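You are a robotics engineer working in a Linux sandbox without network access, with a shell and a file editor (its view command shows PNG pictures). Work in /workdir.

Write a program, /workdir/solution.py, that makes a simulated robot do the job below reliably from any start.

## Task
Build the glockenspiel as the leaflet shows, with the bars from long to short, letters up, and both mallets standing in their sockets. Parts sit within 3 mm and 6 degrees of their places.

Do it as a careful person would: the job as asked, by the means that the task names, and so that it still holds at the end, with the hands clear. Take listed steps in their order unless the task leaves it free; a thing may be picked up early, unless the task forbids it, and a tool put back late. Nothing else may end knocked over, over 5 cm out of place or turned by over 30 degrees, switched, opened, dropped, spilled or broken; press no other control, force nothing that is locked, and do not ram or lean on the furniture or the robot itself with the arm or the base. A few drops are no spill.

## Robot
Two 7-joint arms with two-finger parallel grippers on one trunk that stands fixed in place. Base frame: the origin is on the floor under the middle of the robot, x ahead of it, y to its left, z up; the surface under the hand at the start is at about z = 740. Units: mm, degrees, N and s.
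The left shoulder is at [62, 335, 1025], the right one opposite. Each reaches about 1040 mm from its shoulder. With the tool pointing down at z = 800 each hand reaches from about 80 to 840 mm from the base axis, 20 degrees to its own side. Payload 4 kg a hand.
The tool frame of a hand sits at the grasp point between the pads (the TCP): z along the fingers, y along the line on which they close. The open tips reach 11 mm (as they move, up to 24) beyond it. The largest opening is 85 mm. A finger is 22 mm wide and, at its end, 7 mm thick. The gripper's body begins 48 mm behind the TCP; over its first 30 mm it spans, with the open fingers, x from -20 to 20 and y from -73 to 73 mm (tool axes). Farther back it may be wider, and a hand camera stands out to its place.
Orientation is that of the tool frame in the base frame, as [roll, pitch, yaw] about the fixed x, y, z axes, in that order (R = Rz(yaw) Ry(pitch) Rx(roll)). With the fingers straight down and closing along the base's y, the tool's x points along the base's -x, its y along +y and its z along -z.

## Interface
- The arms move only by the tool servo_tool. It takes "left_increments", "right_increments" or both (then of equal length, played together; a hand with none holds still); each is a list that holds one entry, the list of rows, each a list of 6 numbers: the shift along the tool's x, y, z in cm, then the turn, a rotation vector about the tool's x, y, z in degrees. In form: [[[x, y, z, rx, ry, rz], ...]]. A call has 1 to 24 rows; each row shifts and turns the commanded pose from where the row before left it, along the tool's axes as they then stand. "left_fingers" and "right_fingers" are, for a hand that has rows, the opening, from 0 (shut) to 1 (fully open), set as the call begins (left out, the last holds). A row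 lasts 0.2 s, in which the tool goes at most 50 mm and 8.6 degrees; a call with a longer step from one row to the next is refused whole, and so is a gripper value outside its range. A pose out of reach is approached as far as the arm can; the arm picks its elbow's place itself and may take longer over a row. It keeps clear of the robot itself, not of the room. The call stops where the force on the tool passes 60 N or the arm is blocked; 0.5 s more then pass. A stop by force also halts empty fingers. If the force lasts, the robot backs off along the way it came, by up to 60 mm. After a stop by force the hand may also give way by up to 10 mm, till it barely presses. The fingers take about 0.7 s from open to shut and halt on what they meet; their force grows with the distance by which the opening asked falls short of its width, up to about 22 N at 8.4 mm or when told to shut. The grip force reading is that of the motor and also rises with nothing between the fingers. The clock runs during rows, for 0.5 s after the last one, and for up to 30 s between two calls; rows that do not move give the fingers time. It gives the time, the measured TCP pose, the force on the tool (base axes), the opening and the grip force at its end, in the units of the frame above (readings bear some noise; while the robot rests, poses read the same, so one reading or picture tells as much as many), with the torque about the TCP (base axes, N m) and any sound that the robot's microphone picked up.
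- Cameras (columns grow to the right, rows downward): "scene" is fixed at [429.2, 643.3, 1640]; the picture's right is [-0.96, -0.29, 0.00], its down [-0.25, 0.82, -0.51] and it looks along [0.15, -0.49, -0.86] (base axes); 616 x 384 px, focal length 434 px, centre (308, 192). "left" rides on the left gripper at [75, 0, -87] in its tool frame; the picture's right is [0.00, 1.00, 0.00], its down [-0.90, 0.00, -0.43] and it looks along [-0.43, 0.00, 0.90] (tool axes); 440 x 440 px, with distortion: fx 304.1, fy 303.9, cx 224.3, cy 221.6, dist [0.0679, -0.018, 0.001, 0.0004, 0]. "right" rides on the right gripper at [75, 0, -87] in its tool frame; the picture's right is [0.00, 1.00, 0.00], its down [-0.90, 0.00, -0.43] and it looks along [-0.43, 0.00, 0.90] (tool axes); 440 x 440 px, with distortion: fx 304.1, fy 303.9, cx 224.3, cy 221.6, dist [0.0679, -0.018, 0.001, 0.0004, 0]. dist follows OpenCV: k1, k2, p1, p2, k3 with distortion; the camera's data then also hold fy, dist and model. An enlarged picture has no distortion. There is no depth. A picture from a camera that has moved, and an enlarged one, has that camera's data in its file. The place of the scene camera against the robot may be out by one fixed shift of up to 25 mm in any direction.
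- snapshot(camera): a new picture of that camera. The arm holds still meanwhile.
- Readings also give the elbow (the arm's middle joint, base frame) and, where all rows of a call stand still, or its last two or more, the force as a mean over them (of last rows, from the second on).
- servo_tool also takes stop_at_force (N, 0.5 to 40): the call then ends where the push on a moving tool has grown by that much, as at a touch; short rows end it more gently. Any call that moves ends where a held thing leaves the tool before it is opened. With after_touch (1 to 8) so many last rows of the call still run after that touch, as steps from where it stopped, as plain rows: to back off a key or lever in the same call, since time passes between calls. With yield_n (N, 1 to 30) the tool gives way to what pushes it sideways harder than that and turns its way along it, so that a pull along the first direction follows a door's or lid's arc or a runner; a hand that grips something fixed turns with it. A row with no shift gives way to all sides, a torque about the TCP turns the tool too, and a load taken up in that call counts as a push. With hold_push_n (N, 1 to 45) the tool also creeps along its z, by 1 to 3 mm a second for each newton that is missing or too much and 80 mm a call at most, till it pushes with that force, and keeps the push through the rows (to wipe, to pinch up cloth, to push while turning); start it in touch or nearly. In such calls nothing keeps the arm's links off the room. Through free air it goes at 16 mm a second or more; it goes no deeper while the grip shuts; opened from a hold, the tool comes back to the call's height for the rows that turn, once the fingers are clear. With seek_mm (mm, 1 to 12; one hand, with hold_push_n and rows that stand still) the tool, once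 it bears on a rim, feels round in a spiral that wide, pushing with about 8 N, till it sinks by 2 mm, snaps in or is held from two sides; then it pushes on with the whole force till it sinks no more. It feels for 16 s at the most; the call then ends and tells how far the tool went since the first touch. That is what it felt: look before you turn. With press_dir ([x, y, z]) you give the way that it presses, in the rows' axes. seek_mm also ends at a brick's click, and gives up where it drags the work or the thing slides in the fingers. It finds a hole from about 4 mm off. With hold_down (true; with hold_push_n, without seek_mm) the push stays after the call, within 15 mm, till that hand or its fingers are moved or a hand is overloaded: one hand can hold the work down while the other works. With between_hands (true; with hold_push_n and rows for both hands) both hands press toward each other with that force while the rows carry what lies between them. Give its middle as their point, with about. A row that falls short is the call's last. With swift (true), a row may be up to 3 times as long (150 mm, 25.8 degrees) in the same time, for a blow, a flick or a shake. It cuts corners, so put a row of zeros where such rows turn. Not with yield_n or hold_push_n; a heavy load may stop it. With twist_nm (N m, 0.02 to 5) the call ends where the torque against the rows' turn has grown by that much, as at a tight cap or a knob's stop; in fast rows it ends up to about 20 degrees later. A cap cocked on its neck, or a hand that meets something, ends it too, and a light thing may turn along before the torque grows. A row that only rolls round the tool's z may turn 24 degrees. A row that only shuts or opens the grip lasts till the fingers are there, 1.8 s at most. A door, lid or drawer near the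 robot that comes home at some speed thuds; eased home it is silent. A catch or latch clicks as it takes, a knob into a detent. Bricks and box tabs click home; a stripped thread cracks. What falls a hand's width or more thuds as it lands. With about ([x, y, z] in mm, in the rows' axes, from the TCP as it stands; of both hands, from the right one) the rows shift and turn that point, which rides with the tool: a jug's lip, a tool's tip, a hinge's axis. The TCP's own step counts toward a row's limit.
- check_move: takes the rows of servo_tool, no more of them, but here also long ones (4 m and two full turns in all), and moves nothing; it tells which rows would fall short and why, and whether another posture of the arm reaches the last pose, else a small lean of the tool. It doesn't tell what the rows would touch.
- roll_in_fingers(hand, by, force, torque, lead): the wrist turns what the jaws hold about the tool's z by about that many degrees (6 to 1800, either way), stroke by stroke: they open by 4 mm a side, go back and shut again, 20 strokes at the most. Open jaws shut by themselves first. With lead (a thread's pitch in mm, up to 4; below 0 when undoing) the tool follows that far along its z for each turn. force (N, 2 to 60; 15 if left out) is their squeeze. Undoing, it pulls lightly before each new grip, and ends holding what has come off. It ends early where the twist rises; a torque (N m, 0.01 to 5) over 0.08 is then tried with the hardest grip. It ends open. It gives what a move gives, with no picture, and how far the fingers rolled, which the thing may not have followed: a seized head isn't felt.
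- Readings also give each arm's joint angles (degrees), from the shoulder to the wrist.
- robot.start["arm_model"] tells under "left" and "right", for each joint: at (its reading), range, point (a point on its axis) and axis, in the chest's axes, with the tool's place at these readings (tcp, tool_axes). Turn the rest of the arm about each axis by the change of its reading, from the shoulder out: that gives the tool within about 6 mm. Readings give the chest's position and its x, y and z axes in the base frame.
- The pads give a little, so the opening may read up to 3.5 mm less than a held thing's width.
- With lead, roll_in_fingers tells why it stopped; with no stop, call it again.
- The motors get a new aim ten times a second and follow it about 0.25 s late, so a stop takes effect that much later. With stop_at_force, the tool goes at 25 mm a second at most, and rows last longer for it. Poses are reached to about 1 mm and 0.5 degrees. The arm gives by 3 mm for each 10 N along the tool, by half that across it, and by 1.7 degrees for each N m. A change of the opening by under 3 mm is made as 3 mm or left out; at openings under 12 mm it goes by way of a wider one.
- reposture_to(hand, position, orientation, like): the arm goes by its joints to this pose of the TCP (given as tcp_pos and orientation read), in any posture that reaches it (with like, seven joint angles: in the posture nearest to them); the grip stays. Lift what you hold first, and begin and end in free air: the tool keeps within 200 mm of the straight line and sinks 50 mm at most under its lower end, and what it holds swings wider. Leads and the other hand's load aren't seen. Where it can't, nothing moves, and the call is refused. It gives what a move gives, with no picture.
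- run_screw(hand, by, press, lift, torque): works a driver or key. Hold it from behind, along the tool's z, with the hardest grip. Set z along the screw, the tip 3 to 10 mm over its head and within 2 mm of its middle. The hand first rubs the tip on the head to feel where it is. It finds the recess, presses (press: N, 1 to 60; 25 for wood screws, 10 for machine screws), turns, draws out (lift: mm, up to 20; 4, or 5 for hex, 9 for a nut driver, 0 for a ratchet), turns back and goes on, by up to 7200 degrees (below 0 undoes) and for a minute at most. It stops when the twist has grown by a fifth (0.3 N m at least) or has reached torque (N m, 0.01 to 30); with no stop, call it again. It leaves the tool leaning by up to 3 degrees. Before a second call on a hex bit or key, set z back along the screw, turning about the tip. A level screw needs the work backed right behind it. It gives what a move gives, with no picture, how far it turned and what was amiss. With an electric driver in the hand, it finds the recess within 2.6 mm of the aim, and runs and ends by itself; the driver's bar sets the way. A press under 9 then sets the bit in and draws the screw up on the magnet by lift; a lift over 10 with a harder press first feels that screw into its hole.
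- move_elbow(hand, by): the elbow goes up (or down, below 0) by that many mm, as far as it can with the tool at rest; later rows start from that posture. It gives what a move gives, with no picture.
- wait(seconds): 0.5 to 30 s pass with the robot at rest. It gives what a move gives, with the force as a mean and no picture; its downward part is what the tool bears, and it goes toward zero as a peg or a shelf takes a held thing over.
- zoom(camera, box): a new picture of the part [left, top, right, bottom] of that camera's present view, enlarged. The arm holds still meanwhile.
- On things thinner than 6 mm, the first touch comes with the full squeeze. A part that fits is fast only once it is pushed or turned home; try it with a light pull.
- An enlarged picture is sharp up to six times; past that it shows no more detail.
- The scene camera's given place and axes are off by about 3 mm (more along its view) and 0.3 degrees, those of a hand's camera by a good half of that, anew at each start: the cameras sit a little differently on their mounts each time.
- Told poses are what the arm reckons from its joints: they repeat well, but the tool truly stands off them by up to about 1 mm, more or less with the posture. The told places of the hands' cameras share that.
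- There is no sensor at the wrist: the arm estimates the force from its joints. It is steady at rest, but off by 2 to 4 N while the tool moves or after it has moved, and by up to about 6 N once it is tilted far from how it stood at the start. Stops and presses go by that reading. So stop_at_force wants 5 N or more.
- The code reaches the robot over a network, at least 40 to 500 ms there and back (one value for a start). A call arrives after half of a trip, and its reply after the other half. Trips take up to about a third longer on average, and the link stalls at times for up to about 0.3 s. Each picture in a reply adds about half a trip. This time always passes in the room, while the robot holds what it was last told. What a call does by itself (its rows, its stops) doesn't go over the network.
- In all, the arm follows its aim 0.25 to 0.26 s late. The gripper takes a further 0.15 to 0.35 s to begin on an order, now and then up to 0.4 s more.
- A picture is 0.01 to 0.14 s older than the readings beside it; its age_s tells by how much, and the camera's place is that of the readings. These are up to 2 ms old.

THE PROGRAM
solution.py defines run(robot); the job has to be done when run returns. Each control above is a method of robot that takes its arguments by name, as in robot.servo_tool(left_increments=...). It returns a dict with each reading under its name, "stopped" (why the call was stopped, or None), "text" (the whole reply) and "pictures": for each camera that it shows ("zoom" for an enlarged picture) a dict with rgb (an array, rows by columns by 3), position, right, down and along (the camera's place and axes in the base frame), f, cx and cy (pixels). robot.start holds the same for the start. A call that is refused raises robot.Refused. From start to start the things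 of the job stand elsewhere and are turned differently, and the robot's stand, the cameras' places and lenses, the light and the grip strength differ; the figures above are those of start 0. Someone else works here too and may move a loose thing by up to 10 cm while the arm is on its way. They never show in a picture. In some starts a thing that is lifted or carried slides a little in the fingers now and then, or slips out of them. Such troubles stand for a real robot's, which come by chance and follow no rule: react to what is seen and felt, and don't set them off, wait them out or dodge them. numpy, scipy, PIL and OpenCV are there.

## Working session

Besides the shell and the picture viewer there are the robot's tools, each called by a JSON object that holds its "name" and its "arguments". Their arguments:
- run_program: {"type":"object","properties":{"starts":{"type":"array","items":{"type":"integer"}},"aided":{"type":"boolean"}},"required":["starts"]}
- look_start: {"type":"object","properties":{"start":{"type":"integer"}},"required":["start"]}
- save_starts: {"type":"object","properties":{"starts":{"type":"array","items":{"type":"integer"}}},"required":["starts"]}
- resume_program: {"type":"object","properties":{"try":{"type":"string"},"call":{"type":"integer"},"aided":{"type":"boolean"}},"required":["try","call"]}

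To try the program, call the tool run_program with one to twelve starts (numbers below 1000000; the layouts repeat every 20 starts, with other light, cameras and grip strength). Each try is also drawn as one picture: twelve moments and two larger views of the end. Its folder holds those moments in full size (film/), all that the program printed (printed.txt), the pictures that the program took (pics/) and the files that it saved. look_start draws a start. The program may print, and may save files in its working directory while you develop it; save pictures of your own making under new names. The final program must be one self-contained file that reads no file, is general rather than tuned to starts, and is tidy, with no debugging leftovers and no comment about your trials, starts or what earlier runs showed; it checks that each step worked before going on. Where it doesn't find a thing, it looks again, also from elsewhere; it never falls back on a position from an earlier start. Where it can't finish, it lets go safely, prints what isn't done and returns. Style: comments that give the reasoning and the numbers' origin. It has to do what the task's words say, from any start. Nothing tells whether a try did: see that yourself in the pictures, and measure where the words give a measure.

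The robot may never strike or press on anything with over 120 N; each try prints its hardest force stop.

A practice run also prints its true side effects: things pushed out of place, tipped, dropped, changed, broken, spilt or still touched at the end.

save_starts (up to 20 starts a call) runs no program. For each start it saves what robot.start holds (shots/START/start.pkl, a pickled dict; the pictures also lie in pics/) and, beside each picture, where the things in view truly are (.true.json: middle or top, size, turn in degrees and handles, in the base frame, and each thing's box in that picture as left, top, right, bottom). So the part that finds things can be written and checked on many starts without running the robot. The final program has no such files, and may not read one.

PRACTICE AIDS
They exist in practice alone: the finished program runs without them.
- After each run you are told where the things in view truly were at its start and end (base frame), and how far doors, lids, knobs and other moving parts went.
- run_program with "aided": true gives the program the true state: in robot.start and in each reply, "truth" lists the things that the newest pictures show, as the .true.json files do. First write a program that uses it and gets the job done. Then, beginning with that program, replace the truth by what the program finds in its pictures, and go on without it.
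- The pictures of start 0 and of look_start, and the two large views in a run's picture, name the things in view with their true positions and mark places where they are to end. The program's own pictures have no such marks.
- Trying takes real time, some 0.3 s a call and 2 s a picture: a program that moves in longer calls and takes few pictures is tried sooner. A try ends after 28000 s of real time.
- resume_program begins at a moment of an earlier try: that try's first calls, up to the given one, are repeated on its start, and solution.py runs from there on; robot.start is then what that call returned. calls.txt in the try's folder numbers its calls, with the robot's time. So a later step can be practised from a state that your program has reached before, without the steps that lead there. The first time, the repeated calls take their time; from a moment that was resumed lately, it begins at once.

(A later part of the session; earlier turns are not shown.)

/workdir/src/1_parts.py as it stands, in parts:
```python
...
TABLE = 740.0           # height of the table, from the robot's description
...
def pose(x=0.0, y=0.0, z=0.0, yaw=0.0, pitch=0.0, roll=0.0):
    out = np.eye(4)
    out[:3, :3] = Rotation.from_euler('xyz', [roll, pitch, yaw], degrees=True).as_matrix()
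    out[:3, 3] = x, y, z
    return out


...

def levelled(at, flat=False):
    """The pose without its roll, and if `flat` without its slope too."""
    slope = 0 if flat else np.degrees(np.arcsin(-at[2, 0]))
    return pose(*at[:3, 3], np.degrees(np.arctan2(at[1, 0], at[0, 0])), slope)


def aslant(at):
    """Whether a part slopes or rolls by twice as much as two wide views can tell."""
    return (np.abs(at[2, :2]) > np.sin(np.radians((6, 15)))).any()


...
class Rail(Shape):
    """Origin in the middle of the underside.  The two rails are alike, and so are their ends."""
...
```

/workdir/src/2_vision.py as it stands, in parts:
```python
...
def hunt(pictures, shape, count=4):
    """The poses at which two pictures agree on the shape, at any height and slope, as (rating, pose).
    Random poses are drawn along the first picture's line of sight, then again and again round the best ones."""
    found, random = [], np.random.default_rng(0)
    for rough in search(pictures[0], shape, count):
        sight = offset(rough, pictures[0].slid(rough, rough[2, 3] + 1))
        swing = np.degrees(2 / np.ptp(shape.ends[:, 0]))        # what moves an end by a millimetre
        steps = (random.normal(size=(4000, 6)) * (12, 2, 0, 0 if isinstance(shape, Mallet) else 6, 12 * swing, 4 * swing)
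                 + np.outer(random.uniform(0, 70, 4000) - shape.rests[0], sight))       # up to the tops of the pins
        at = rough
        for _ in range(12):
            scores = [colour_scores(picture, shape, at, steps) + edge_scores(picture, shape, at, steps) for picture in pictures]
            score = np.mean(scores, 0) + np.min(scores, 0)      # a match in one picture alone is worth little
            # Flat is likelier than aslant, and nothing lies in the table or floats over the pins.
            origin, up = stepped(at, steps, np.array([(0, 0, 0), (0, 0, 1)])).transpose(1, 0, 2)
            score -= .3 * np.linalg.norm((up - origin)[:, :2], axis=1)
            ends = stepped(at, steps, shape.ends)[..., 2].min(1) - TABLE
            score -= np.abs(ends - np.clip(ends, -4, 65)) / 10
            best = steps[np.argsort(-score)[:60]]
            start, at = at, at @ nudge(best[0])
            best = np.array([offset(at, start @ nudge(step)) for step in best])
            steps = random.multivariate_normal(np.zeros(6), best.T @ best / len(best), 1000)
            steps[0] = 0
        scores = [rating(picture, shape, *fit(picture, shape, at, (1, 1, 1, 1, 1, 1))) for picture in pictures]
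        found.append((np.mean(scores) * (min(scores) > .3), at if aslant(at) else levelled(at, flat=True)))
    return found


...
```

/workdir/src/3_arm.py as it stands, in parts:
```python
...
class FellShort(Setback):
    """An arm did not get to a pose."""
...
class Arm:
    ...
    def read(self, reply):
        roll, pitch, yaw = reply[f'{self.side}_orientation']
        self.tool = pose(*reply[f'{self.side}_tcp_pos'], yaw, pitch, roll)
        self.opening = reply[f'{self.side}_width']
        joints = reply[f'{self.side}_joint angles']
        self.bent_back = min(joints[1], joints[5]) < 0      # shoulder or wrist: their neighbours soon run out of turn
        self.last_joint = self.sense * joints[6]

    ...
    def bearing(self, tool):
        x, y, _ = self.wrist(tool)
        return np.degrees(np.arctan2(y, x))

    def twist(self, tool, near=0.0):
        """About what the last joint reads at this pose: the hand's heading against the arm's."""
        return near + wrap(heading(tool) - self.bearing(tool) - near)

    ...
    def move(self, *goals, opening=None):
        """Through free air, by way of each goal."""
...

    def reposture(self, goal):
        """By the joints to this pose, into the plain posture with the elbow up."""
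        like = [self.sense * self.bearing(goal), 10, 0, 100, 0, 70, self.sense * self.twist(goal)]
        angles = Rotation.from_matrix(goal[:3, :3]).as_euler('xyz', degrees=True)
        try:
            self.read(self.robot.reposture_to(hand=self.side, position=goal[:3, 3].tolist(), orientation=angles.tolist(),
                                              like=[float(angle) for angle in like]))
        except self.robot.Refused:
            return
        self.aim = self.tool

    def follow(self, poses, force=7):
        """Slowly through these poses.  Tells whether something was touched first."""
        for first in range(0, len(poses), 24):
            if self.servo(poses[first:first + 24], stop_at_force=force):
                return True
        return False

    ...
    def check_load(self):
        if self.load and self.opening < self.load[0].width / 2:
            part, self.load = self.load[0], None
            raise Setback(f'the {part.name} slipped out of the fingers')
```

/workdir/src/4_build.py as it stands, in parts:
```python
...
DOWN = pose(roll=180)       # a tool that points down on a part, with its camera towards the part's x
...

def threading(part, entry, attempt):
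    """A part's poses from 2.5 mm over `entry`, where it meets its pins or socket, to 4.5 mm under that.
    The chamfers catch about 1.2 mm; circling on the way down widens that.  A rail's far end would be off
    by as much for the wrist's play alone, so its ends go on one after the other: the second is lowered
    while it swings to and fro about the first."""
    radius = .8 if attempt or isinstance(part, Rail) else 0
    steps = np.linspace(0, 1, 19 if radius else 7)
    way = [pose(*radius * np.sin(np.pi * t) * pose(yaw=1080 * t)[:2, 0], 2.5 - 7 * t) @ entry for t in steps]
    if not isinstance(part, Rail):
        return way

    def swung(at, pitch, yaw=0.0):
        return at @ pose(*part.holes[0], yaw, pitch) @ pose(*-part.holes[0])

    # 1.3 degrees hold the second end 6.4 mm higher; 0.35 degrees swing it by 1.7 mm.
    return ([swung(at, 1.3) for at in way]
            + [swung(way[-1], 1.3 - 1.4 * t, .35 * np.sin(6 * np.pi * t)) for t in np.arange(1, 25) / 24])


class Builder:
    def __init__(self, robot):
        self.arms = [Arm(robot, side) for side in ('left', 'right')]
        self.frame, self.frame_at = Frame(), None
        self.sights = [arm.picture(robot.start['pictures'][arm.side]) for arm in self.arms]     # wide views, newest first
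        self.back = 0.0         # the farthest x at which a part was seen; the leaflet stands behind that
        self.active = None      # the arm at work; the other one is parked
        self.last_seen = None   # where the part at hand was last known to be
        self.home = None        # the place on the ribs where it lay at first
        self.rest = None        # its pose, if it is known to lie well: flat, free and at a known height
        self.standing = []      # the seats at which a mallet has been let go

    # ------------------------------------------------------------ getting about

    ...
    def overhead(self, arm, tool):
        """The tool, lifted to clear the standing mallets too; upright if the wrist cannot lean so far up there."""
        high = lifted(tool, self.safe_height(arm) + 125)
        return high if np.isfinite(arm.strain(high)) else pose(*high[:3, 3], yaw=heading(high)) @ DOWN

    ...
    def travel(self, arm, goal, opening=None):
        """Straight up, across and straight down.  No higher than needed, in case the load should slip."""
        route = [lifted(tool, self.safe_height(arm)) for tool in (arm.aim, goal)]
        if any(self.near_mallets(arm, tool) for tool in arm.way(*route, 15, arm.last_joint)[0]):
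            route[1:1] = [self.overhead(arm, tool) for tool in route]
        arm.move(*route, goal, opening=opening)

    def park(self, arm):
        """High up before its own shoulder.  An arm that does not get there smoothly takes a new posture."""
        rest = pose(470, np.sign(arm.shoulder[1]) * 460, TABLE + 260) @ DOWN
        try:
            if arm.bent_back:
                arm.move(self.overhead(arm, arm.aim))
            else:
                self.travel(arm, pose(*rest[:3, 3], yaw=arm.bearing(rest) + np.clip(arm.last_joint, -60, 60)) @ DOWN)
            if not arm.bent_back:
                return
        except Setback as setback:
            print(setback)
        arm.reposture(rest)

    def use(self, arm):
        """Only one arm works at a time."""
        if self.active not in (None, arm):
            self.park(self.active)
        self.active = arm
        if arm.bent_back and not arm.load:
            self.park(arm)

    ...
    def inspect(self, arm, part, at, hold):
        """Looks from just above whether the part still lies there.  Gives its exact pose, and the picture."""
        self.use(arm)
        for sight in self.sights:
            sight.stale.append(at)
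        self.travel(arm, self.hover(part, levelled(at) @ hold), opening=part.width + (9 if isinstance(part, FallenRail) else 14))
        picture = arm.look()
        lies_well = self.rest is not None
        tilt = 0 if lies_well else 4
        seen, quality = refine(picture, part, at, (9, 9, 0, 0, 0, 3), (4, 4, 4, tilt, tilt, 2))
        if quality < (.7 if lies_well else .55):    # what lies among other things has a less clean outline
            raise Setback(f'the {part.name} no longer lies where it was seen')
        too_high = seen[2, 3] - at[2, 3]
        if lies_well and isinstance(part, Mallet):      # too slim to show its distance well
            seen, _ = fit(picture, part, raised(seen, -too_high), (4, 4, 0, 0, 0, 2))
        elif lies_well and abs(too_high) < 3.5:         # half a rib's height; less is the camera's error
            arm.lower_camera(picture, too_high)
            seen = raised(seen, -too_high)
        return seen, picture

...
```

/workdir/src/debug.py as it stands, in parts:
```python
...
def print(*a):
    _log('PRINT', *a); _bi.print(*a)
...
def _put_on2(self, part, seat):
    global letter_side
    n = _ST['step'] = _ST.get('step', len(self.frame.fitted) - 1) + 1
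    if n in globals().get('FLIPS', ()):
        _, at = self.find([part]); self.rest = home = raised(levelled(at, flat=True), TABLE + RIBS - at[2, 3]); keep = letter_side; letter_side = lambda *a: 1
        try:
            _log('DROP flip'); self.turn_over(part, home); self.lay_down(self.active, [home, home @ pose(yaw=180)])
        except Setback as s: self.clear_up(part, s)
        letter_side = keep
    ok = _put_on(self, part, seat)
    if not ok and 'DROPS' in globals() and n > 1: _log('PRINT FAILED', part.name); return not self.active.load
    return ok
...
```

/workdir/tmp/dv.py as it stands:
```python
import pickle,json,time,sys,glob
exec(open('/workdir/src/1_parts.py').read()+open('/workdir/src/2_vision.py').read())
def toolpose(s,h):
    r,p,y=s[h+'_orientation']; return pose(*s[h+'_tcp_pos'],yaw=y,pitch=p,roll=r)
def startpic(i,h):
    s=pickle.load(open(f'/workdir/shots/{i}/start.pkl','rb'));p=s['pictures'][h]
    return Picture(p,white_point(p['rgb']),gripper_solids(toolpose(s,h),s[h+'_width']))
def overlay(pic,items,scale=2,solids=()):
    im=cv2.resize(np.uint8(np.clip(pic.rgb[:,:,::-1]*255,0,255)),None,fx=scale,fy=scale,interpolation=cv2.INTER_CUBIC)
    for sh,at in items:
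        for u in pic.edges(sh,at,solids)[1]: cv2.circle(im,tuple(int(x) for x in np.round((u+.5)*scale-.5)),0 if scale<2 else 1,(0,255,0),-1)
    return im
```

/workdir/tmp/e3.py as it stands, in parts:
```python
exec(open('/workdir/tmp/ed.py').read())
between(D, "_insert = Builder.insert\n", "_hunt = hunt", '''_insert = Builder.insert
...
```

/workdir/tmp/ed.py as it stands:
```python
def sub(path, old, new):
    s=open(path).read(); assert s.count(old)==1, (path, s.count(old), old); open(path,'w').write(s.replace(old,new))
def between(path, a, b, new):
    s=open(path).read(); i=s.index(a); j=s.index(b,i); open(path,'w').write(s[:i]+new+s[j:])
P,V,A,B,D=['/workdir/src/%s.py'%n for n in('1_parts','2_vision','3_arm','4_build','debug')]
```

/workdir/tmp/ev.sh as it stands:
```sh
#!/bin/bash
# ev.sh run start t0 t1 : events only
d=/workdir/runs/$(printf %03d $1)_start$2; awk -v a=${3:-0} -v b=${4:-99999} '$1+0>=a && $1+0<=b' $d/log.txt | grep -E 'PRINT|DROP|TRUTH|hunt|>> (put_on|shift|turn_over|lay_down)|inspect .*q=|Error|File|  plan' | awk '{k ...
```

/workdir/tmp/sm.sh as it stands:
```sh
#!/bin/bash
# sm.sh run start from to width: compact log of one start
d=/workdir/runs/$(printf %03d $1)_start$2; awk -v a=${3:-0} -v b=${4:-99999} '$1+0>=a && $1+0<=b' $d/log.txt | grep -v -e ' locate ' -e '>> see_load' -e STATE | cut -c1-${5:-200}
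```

View /workdir/tmp/a.png

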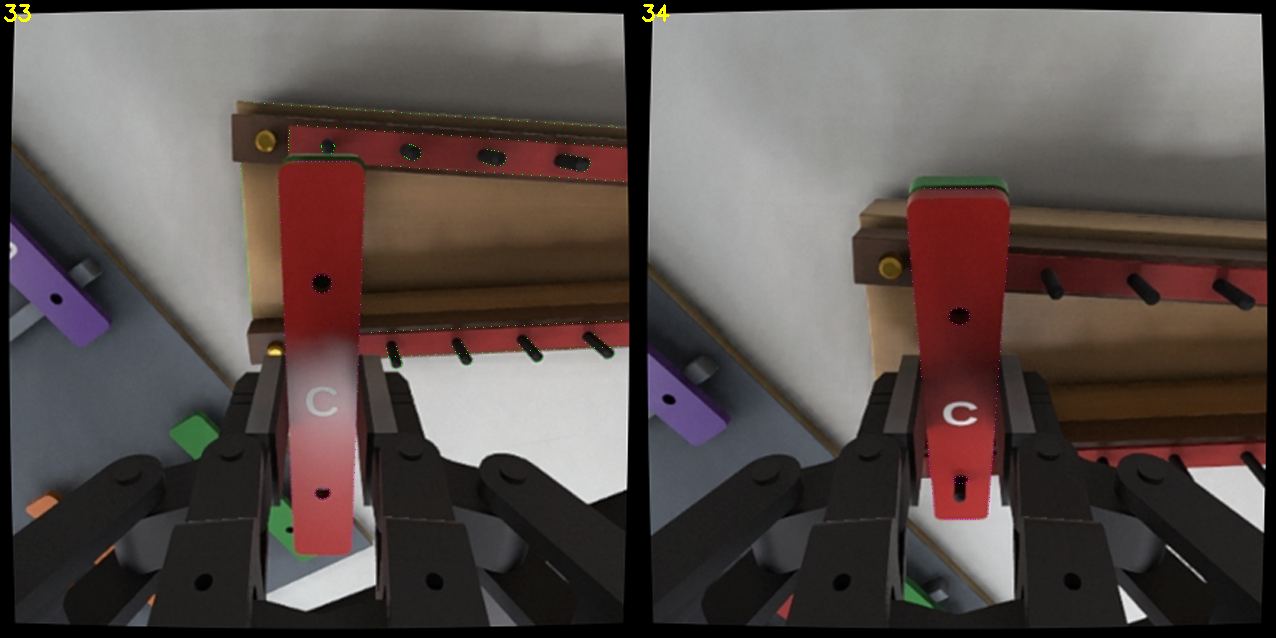

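```bash
cd /workdir && python3 tmp/ov.py 20/7 1.3 2 19 21 2>&1 | tail -3; for d in runs/0{17,18,19,20}_start*; do awk -v d=$d '/>> turn_over/{f=1; print d, $1} /<< turn_over|PRINT/{f=0} f && /servo/ && / move / {match($0,/q \[[^]]*\] ey -?[0-9]+/); printf "   %s %s %s %s %s %s\n", $1, $5, $7,$8, $9, substr($0,RSTART,RLENGTH)}' $d/log.txt; done | cut -c1-110 | head -90
```

```text
runs/020_start18 453
   454 l [494.5 270.0 838.3|180.0 q [6, 32, -2, 104, 1, 42, -12] ey 311
   456 l [495.0 270.3 805.2|180.0 q [6, 36, -1, 106, 1, 37, -12] ey 307
   461 l [495.0 270.1 777.9|180.0 q [6, 39, -1, 107, 2, 33, -12] ey 305
   463 l [493.9 270.6 823.7|180.0 q [6, 34, -2, 105, 1, 40, -12] ey 310
   467 l [476.7 129.0 884.1|-179.7 q [-15, 29, -32, 137, 25, -22, 10] ey 391
   470 l [459.8 -0.7 909.4|-179.3 q [-28, 72, -47, 112, 108, -41, -14] ey 529
   475 r [463.5 -316.6 963.4|179.9 q [-12, 7, 12, 138, -83, 36, 126] ey -347
   479 r [457.2 -183.9 927.6|178.9 q [-24, 56, -3, 108, -65, 88, 165] ey -482
   480 r [458.2 -110.8 934.6|178.8 q [-18, 55, -7, 113, -74, 82, 167] ey -441
   482 r [458.9 -73.9 936.5|178.8 q [-14, 55, -9, 114, -78, 79, 167] ey -422
   489 l [460.4 24.9 912.0|-178.8 q [-31, 71, -46, 113, 111, -44, -16] ey 541
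   491 l [459.3 124.5 920.1|-179.1 q [-41, 66, -39, 111, 124, -56, -25] ey 588
   492 l [459.5 124.0 979.9|-178.9 q [-42, 58, -42, 112, 122, -60, -30] ey 572
runs/020_start18 634
   640 r [469.9 -460.2 1001.0|-179.8 q [-5, 18, 16, 92, -5, 69, -53] ey -350
   645 l [355.0 -244.6 840.5|179.9 q [59, 56, -8, 53, 7, 70, -60] ey 30
   646 l [356.3 -243.2 806.7|179.9 q [59, 58, -8, 55, 7, 65, -60] ey 24
   653 l [355.3 -243.1 819.5|179.8 q [59, 58, -8, 55, 7, 67, -59] ey 26
   656 l [407.4 -121.0 880.1|179.9 q [77, 33, 32, 122, 37, -18, -49] ey 103
   659 l [460.0 0.9 906.9|178.6 q [17, 60, 20, 114, 81, -102, -9] ey 223
   665 r [465.2 -320.8 961.6|-179.9 q [-30, 3, -26, 142, 39, -9, -30] ey -346
   669 r [465.7 -299.7 956.4|-179.9 q [-74, 26, -77, 145, -11, -17, 42] ey -505
   671 r [395.5 -325.9 1022.0|-179.9 q [-124, 32, -122, 143, 32, 10, -1] ey -503
   675 r [470.4 -459.8 998.9|-179.9 q [-54, 30, -57, 90, 25, 74, -25] ey -502
runs/020_start18 1866
   1871 l [470.0 460.1 1000.1|180.0 q [-31, 20, -18, 91, 7, 69, 17] ey 410
   1877 r [340.0 215.3 838.0|179.7 q [45, 58, -41, 62, 36, 71, -76] ey -80
   1879 r [340.8 214.5 804.9|-180.0 q [44, 61, -41, 64, 39, 67, -77] ey -77
   1884 r [341.2 214.5 778.3|-179.9 q [45, 62, -40, 65, 39, 64, -78] ey -71
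   1886 r [341.1 214.2 823.5|180.0 q [45, 59, -41, 64, 37, 69, -76] ey -80
   1892 r [459.8 -0.7 910.0|179.7 q [-39, 95, -75, 112, 170, -16, -67] ey -607
   1898 l [459.1 185.9 925.8|175.6 q [-54, 73, -51, 107, -36, 55, 138] ey 662
   1900 l [459.7 111.2 934.9|175.3 q [-47, 74, -55, 111, -43, 44, 142] ey 635
   1901 l [460.2 77.2 938.6|174.5 q [-44, 76, -58, 112, -46, 39, 143] ey 621
   1908 r [459.3 -24.9 912.6|179.8 q [-42, 92, -73, 112, 164, -20, -62] ey -624
   1910 r [460.6 -125.1 921.1|179.9 q [-52, 81, -63, 110, 152, -39, -50] ey -667
   1911 r [460.0 -124.2 980.0|179.8 q [-53, 74, -67, 112, 148, -40, -55] ey -662
runs/020_start18 2051
   2053 r [339.9 215.7 838.5|-179.9 q [55, 53, -17, 64, 15, 64, -64] ey -59
   2054 r [340.0 215.8 806.7|180.0 q [55, 54, -16, 66, 16, 60, -65] ey -50
   2060 r [340.9 215.9 819.6|180.0 q [55, 54, -15, 65, 15, 62, -64] ey -53
   2066 r [459.0 -0.8 907.6|179.4 q [19, 60, 23, 114, 80, -104, -9] ey -210
   2073 l [465.4 322.1 960.5|179.2 q [-5, 3, 9, 142, -102, 21, 125] ey 338
   2078 l [460.5 185.4 920.8|170.2 q [-32, 60, -14, 107, -61, 81, 162] ey 528
   2079 l [459.9 111.1 930.2|169.8 q [-26, 59, -19, 112, -69, 74, 164] ey 494
   2081 l [459.0 77.0 934.0|168.5 q [-22, 59, -20, 113, -74, 72, 165] ey 473
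   2088 r [458.7 -25.5 910.3|179.5 q [13, 59, 19, 115, 85, -101, -8] ey -250
   2089 r [459.0 -125.2 918.3|179.9 q [-3, 57, 15, 112, 100, -100, -7] ey -358
   2090 r [458.6 -125.0 979.1|-180.0 q [-2, 48, 17, 114, 101, -101, -14] ey -351
runs/020_start18 2234
   2237 r [370.5 194.9 855.7|-179.8 q [49, 52, -21, 62, 17, 68, -15] ey -80
   2240 r [381.3 184.6 839.7|180.0 q [41, 57, -39, 64, 35, 69, 61] ey -105
   2242 r [379.6 186.7 806.9|-179.7 q [40, 59, -39, 66, 35, 66, 61] ey -99
   2248 r [379.3 186.5 819.7|180.0 q [40, 58, -40, 65, 36, 67, 60] ey -103
   2253 r [461.0 -1.7 907.0|-178.1 q [-40, 100, -79, 112, 11, 16, 92] ey -610
   2259 l [465.6 316.2 958.6|179.8 q [13, 9, 43, 139, -85, 43, 129] ey 319
   2262 l [461.5 183.4 920.7|174.2 q [-17, 58, 7, 107, -69, 97, 168] ey 440
   2264 l [461.9 111.0 928.2|175.0 q [-9, 56, 3, 112, -77, 91, 169] ey 396
   2265 l [460.3 75.3 932.5|176.9 q [-6, 55, 1, 113, -81, 89, 169] ey 377
   2273 r [460.4 -26.6 909.2|-178.3 q [-44, 99, -79, 112, 11, 20, 92] ey -628
   2274 r [460.9 -126.5 917.5|-178.7 q [-57, 98, -80, 110, 11, 35, 93] ey -688
   2276 r [458.2 -125.2 922.0|-173.3 q [-57, 93, -79, 113, 11, 31, 89] ey -691
```

View /workdir/tmp/a.png

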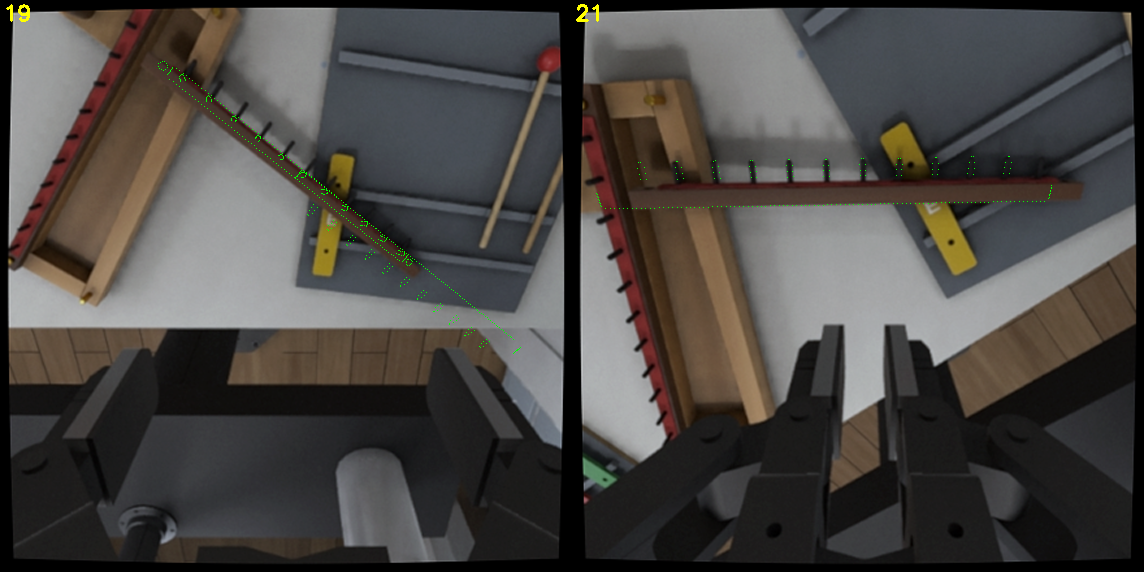

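```bash
cd /workdir && grep -l 'plan spots' runs/0{1[0-9],20}_start*/log.txt | while read f; do echo $f $(grep 'plan spots' $f | awk '{print $4}' | tr '\n' ' '); done; for d in runs/019_start*; do echo $d $(grep -o 'servo [0-9]* [a-z]* [lr].* ey -\?[0-9]*' $d/log.txt | awk '{print $NF}' | sort -n | sed -n '1p;$p' | tr '\n' ' '); done; grep -n -B12 'plan spots' runs/020_start13/log.txt | grep look | head -4
```

```text
runs/018_start1/log.txt 16 10
runs/018_start14/log.txt 16 16 16 16
runs/019_start13/log.txt 16 0 0 0 0 0 0 0 0 0 0 0 0
runs/019_start9/log.txt 16
runs/020_start13/log.txt 16 16 16 16 16 16 16 16 16 16 16 16 16
runs/020_start18/log.txt 16
runs/019_start10 -419 551
runs/019_start11 -358 451
runs/019_start13 -539 388
runs/019_start15 -381 454
runs/019_start16 -359 523
runs/019_start17 -391 493
runs/019_start7 -400 433
runs/019_start9 -388 445
348-  414 look 37 left [395.6 69.6 825.9|180.0 34.2 -30.7] 19.9
356-  418 look 38 left [317.1 0.5 1046.2|180.0 0.0 -0.2] 19.9
359-  421 look 39 left [437.4 -0.0 1045.4|-179.9 -0.1 0.1] 19.9
369-  430 look 40 left [317.1 -0.2 1045.3|179.9 0.2 0.3] 19.9
```

```bash
cd /workdir && grep -B12 'plan spots' runs/019_start13/log.txt | grep -E 'look|spots' | head -7; tmp/ev.sh 19 13 0 99999 150 | grep -E 'PRINT|put_on|spots' | sed -n '1,24p'
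```

```text
  708 >> free_spots mallet
  738 look 92 right [313.3 0.3 1044.8|179.9 0.0 0.3] 85.2
  741 look 93 right [433.5 -0.5 1045.9|179.9 0.0 -0.1] 85.2
  741    plan spots 16 [475.0 -90.0 746.9|0.0 -2.2 60.0]
  831 look 104 right [578.0 -88.4 1045.3|180.0 -0.1 90.0] 85.2
  831 >> free_spots mallet
  842 look 105 right [317.5 0.2 1045.8|179.9 0.1 -0.2] 85.2
 10 >> put_on pin rail 
 72 >> put_on pin rail 
 197 >> put_on 130 mm red bar 
 231 >> put_on 125 mm orange bar 
 268 >> put_on 120 mm yellow bar 
 305 >> put_on 115 mm green bar 
 387 >> put_on 110 mm teal bar 
 424 >> put_on 105 mm blue bar 
 439 PRINT the 105 mm blue bar slipped out of the fingers
 494 >> put_on 100 mm purple bar 
 522 >> put_on 95 mm red bar 
 556 >> put_on 90 mm orange bar 
 590 >> put_on 85 mm yellow bar 
 620 >> put_on 80 mm green bar 
 649 >> put_on mallet 
 708 >> put_on mallet 
 741 plan spots 16 [475.0 -90.0 746.9|0.0 -2.2 60.0]
 805 PRINT something is in the way of the fingers at the mallet
 844 plan spots 0 []
 844 PRINT the mallet cannot be
 883 plan spots 0 []
 883 PRINT the mallet cannot be
 921 plan spots 0 []
 921 PRINT the mallet cannot be
```

```bash
cd /workdir && python3 tmp/ov.py 19/13 0.9 3 92 93 105 2>&1 | tail -3; tmp/ev.sh 19 13 700 850 150
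```

```text
 708 >> put_on mallet 
 708 >> shift mallet 
 708 plan None None
 741 plan spots 16 [475.0 -90.0 746.9|0.0 -2.2 60.0]
 741 plan right [0.0 0.0 14.6|180.0 0.0 0.0]
 746 fit 94 inspect mallet q=0.99 [395.5 -427.2 753.2|-0.1 -2.4 0.1]
 756 >> lay_down right 
 775 hunt [95, 96] mallet 0.43 [476.5 -90.3 743.6|0.0 0.0 60.0]
 789 hunt [97, 98] mallet 0.60 [474.1 -90.4 744.3|0.0 0.0 59.7]
 789 plan right [5.9 0.0 16.9|180.0 25.0 0.0]
 800 fit 99 inspect mallet q=0.98 [475.1 -91.8 740.0|-0.0 -2.2 59.8]
 805 PRINT something is in the way of the fingers at the mallet
 817 hunt [101, 102] mallet 0.45 [476.9 -90.1 744.2|0.0 0.0 60.1]
 831 hunt [103, 104] mallet 0.58 [474.3 -90.5 745.9|0.0 0.0 59.7]
 831 >> shift mallet 
 831 plan None None
 844 plan spots 0 []
 844 plan None None
 844 PRINT the mallet cannot be
```

View /workdir/tmp/a.png

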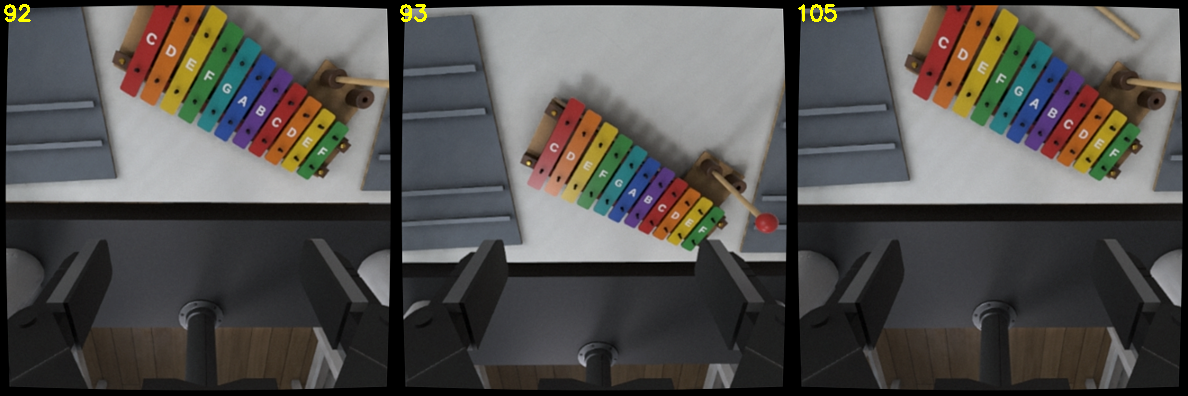

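```bash
cd /workdir && for d in runs/019_start*; do grep -E 'servo .* ey -?(4[7-9]|[5-9][0-9])[0-9]' $d/log.txt | awk -v d=$d '{match($0,/q \[[^]]*\] ey -?[0-9]+/); printf "%s %s %s %s %s %s %s %s\n", substr(d,10), $1, $4, $5, $7,$8, $9, substr($0,RSTART,RLENGTH)}' | awk 'NR%6==1' | head -5; done
```

```text
start10 1 move l [457.2 293.7 1020.1|180.0 q [132, -48, 80, 96, 47, 92, 125] ey 551
start13 692 move r [376.4 -178.0 894.4|179.7 q [-36, 45, -19, 127, -58, 57, 163] ey -510
start13 705 grip r [376.6 -178.5 854.6|179.6 q [-36, 51, -19, 126, -60, 53, 169] ey -530
start16 1 move l [474.8 264.2 1031.1|-179.9 q [138, -47, 83, 91, 47, 93, 125] ey 523
start17 792 move l [469.9 460.3 999.4|179.8 q [-52, 27, -51, 91, 22, 72, -80] ey 483
```

```bash
cd /workdir && grep -n 'missed' runs/020_start18/log.txt | head -5; tmp/sm.sh 20 18 2417 2426 200 | grep -v '>>'; t=$(grep -m1 'missed' runs/020_start18/log.txt | awk '{print $1}'); tmp/sm.sh 20 18 $((t-22)) $((t+25)) 200 | grep -v '>>' | grep -E 'servo.*(follow|grip)|hunt|TRUTH|inspect|look'
```

```text
682:  769 PRINT the fingers missed the 115 mm green bar
1552: 1730 PRINT the fingers missed the 105 mm blue bar
2233: 2425 PRINT the fingers missed the 80 mm green bar
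 2417 servo 1135 move l 8 [488.9 211.9 835.2|179.9 0.0 46.0] lag [-0.16 -0.70 0.14 -0.10 -0.00 0.11] w 33.9 F [-1.5, 1.2, 0.8] q [18, 33, 4, 104, -3, 42, -57] ey 263  
 2417 look 368 left [488.9 211.9 835.2|179.9 0.0 46.0] 33.9
 2417   fit 368 inspect 80 mm green bar q=0.95 [492.0 211.2 752.3|-1.6 -6.5 46.3] moved [0.33 -0.03 1.47 -1.62 -6.55 0.06]
 2419 servo 1137 move l 1 [487.8 206.8 803.2|-179.9 -6.8 46.3] lag [-0.20 -0.01 0.25 0.10 0.25 -0.04] w 33.9 F [0.8, 2.9, 0.9] q [26, 35, 9, 108, 1, 33, -66] ey 222  
 2421 servo 1138 follow l 6 [489.9 209.4 781.6|-179.9 -6.8 46.3] lag [0.65 -0.29 0.09 0.10 0.25 -0.04] w 33.9 F [-1.7, 2.8, 0.4] q [26, 38, 9, 109, 0, 29, -66] ey 218  
 2423 servo 1139 follow l 7 [490.3 209.3 777.1|179.8 -6.7 46.3] lag [0.34 0.07 -5.41 -0.20 0.15 -0.04] w 33.6 F [-3.6, 1.3, 3.1] q [26, 39, 9, 109, 0, 28, -65] ey 218 stopped in row 7 (left hand): the
 2424 servo 1140 move l 1 [490.0 209.6 778.3|179.9 -6.7 46.3] lag [0.15 -0.42 0.31 -0.10 0.15 -0.04] w 33.9 F [0.5, 3.3, 0.0] q [26, 38, 9, 109, 0, 29, -65] ey 218  
 2425 servo 1141 grip l 1 [490.4 209.0 780.0|179.7 -6.8 46.3] lag [0.16 0.36 -1.46 -0.28 0.22 -0.03] w 0.0 F [-2.2, 1.4, 3.8] q [26, 38, 9, 109, 0, 29, -65] ey 219  
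 2425 PRINT the fingers missed the 80 mm green bar
  748 look 67 right [451.7 -39.4 1045.4|179.9 -0.2 -0.1] 84.7
  752 look 68 right [477.9 23.1 1044.9|179.9 0.0 0.2] 84.7
  754 look 69 right [478.4 -77.0 1045.2|180.0 -0.1 0.2] 84.7
  754   hunt [68, 69] 115 mm green bar 0.97 [477.9 24.9 769.4|19.7 29.8 108.9]
  754   TRUTH long green chime bar [478.0, 26.0, 774.0] [20.0, 115.0, 4.0] {'yaw': -175.0, 'tilt': 39, 'foot_top_z': [740.0, 807.0]}
  763 look 70 right [474.3 34.2 850.4|180.0 -29.7 -71.2] 34.3
  763   fit 70 inspect 115 mm green bar q=1.00 [476.8 24.4 771.2|-23.1 -29.0 -70.9] moved [1.01 -0.51 1.05 -3.30 0.69 0.44]
  766 servo 320 follow r 6 [472.0 38.4 796.6|179.8 -29.2 -71.0] lag [-0.69 -0.04 0.17 -0.24 0.25 0.08] w 34.3 F [-1.6, -0.5, -1.3] q [45, 61, -21, 62, 40, 82, -144] ey -70  
  768 servo 321 follow r 7 [473.6 33.6 788.2|179.9 -29.1 -70.6] lag [-0.33 0.01 -0.03 0.05 0.15 -0.27] w 34.3 F [-2.7, -1.4, 0.3] q [44, 62, -20, 63, 41, 80, -144] ey -73  
  769 servo 322 grip r 1 [473.4 33.6 788.0|179.8 -29.1 -70.6] lag [-0.48 0.20 0.11 -0.05 0.15 -0.27] w 3.8 F [-2.9, -1.5, -1.0] q [44, 62, -20, 63, 41, 80, -144] ey -73  
  771 servo 323 grip r 1 [473.5 33.7 788.1|179.9 -29.1 -70.6] lag [-0.49 0.08 -0.01 0.05 0.15 -0.27] w 14.0 F [-2.9, -1.4, -0.8] q [44, 62, -20, 63, 41, 80, -144] ey -72  
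  775 look 71 right [453.4 -37.2 1046.1|-179.8 -0.0 0.3] 84.7
  779 look 72 right [472.9 33.4 1045.1|-179.9 0.0 0.3] 84.7
  781 look 73 right [473.3 -66.6 1045.7|-179.9 0.0 -0.1] 84.7
  781   hunt [72, 73] 115 mm green bar
  786 look 74 right [473.6 33.2 1045.4|-179.7 0.1 90.0] 84.7
  788 look 75 right [373.6 32.8 1045.3|-179.8 0.0 89.8] 84.7
  788   hunt [74, 75] 115 mm green bar
  792 look 76 right [479.6 0.6 1044.8|-179.9 0.2 0.1] 84.7
  794 look 77 right [479.0 -99.8 1045.8|-179.8 0.2 0.2] 84.7
  794   hunt [76, 77] 115 mm green bar
```

```bash
cd /workdir && cp -r src tmp/src_020 && cat > tmp/e21.py <<'EOF'
exec(open('/workdir/tmp/ed.py').read())
# poses
between(P,'def levelled(at, flat=False):','def aslant(at):','''def levelled(at):
    """The pose without its slope and its roll."""
    return pose(*at[:3, 3], np.degrees(np.arctan2(at[1, 0], at[0, 0])))


def squared(at):
    """The pose that a hand comes in square to.  The pads put a small roll right, and at more than
    25 degrees a knuckle would meet the table."""
    roll, pitch, yaw = Rotation.from_matrix(at[:3, :3]).as_euler('xyz', degrees=True)
    return pose(*at[:3, 3], yaw, pitch, np.clip(roll, -25, 25) if abs(roll) > 10 else 0)


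''')
sub(V,'levelled(at, flat=True)','levelled(at)')
sub(V,'''        steps = (random.normal(size=(4000, 6)) * (12, 2, 0, 0 if isinstance(shape, Mallet) else 6, 12 * swing, 4 * swing)
''','''        roll = 20 if isinstance(shape, Bar) else 0 if isinstance(shape, Mallet) else 6
        steps = (random.normal(size=(4000, 6)) * (12, 2, 0, roll, 12 * swing, 4 * swing)
''')
# arm
between(A,'    def reposture(self, goal):','    def follow(self','''    def reposture(self, goal, like=None):
        """By the joints to this pose, into the posture nearest to `like`, or else the plain one with the elbow up."""
        like = like or (self.sense * self.bearing(goal), 10, 0, 100, 0, 70, self.sense * self.twist(goal))
        angles = Rotation.from_matrix(goal[:3, :3]).as_euler('xyz', degrees=True)
        try:
            self.read(self.robot.reposture_to(hand=self.side, position=goal[:3, 3].tolist(), orientation=angles.tolist(),
                                              like=[float(angle) for angle in like]))
        except self.robot.Refused as refusal:
            raise FellShort(f'the {self.side} arm refused a posture: {refusal}')
        self.aim = self.tool
        self.check_load()

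''')
# building
between(B,'def threading(part, entry, attempt):','class Builder:','''def threading(entry, circling):
    """A part's poses from 2.5 mm over `entry`, where it meets its pins or socket, to 4.5 mm under that.
    The chamfers catch about 1.2 mm; circling on the way down widens that."""
    radius, steps = (.8, 19) if circling else (0, 7)
    return [pose(*radius * np.sin(np.pi * t) * pose(yaw=1080 * t)[:2, 0], 2.5 - 7 * t) @ entry for t in np.linspace(0, 1, steps)]


def swung(at, end, rise, aside=0.0):
    """A rail's pose, turned about the hole at one end so that the other end goes up and aside."""
    hole = Rail.holes[end]
    return at @ pose(*hole, *np.degrees(np.array([aside, rise]) / (2 * hole[0]))) @ pose(*-hole)


''')
sub(B,'''        self.home = None        # the place on the ribs where it lay at first
        self.rest = None        # its pose, if it is known to lie well: flat, free and at a known height
''','''        self.rest = None        # its pose, if it is known to lie well: flat, free and at a known height
        self.refuted = []       # where a close look did not find it
        self.homes = []         # the places on the ribs where it and earlier parts of its kind lay at first
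''')
between(B,'    def park(self, arm):','    def use(self','''    def park(self, arm, anew=False):
        """High up before its own shoulder.  An arm that does not get there smoothly takes a new posture."""
        rest = pose(470, np.sign(arm.shoulder[1]) * 460, TABLE + 260) @ DOWN
        with tolerated():
            if arm.bent_back:
                arm.move(self.overhead(arm, arm.aim))
            else:
                self.travel(arm, pose(*rest[:3, 3], yaw=arm.bearing(rest) + np.clip(arm.last_joint, -60, 60)) @ DOWN)
            if not arm.bent_back:
                return
        with tolerated():
            arm.reposture(rest)

''')
EOF
python3 - <<'EOF'
print(open('/workdir/tmp/t6.py').read())
EOF
```

```text
# t6.py run/start shape n1 n2 [count] : hunt on a pair
import sys
exec(open('/workdir/tmp/ov.py').read().split("if __name__")[0])
d=rundir(sys.argv[1]);sh=eval(sys.argv[2]);ps=[getpic(d,int(n)) for n in sys.argv[3:5]]
def _p(T): return '[%.1f %.1f %.1f|%.1f %.1f %.1f]' % (*T[:3, 3], *Rotation.from_matrix(T[:3, :3]).as_euler('xyz', degrees=True))
t=time.time();r=hunt(ps,sh,*map(int,sys.argv[5:6]));print(sys.argv[1:],'%.1fs'%(time.time()-t))
z=np.zeros((1,6))
for q,a in r: print('  %.2f %s'%(q,_p(a)),' | '.join('c%.2f e%.2f q%.2f f%.2f'%(colour_scores(p,sh,a,z)[0],edge_scores(p,sh,a,z)[0],fit(p,sh,a,(1,)*6)[1],filled(p,sh,a)) for p in ps))
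r.sort(key=lambda t:-t[0])
cv2.imwrite('tmp/a.png',np.hstack([overlay(p,[(sh,a) for q,a in r[:1]],1.5) for p in ps]))
```

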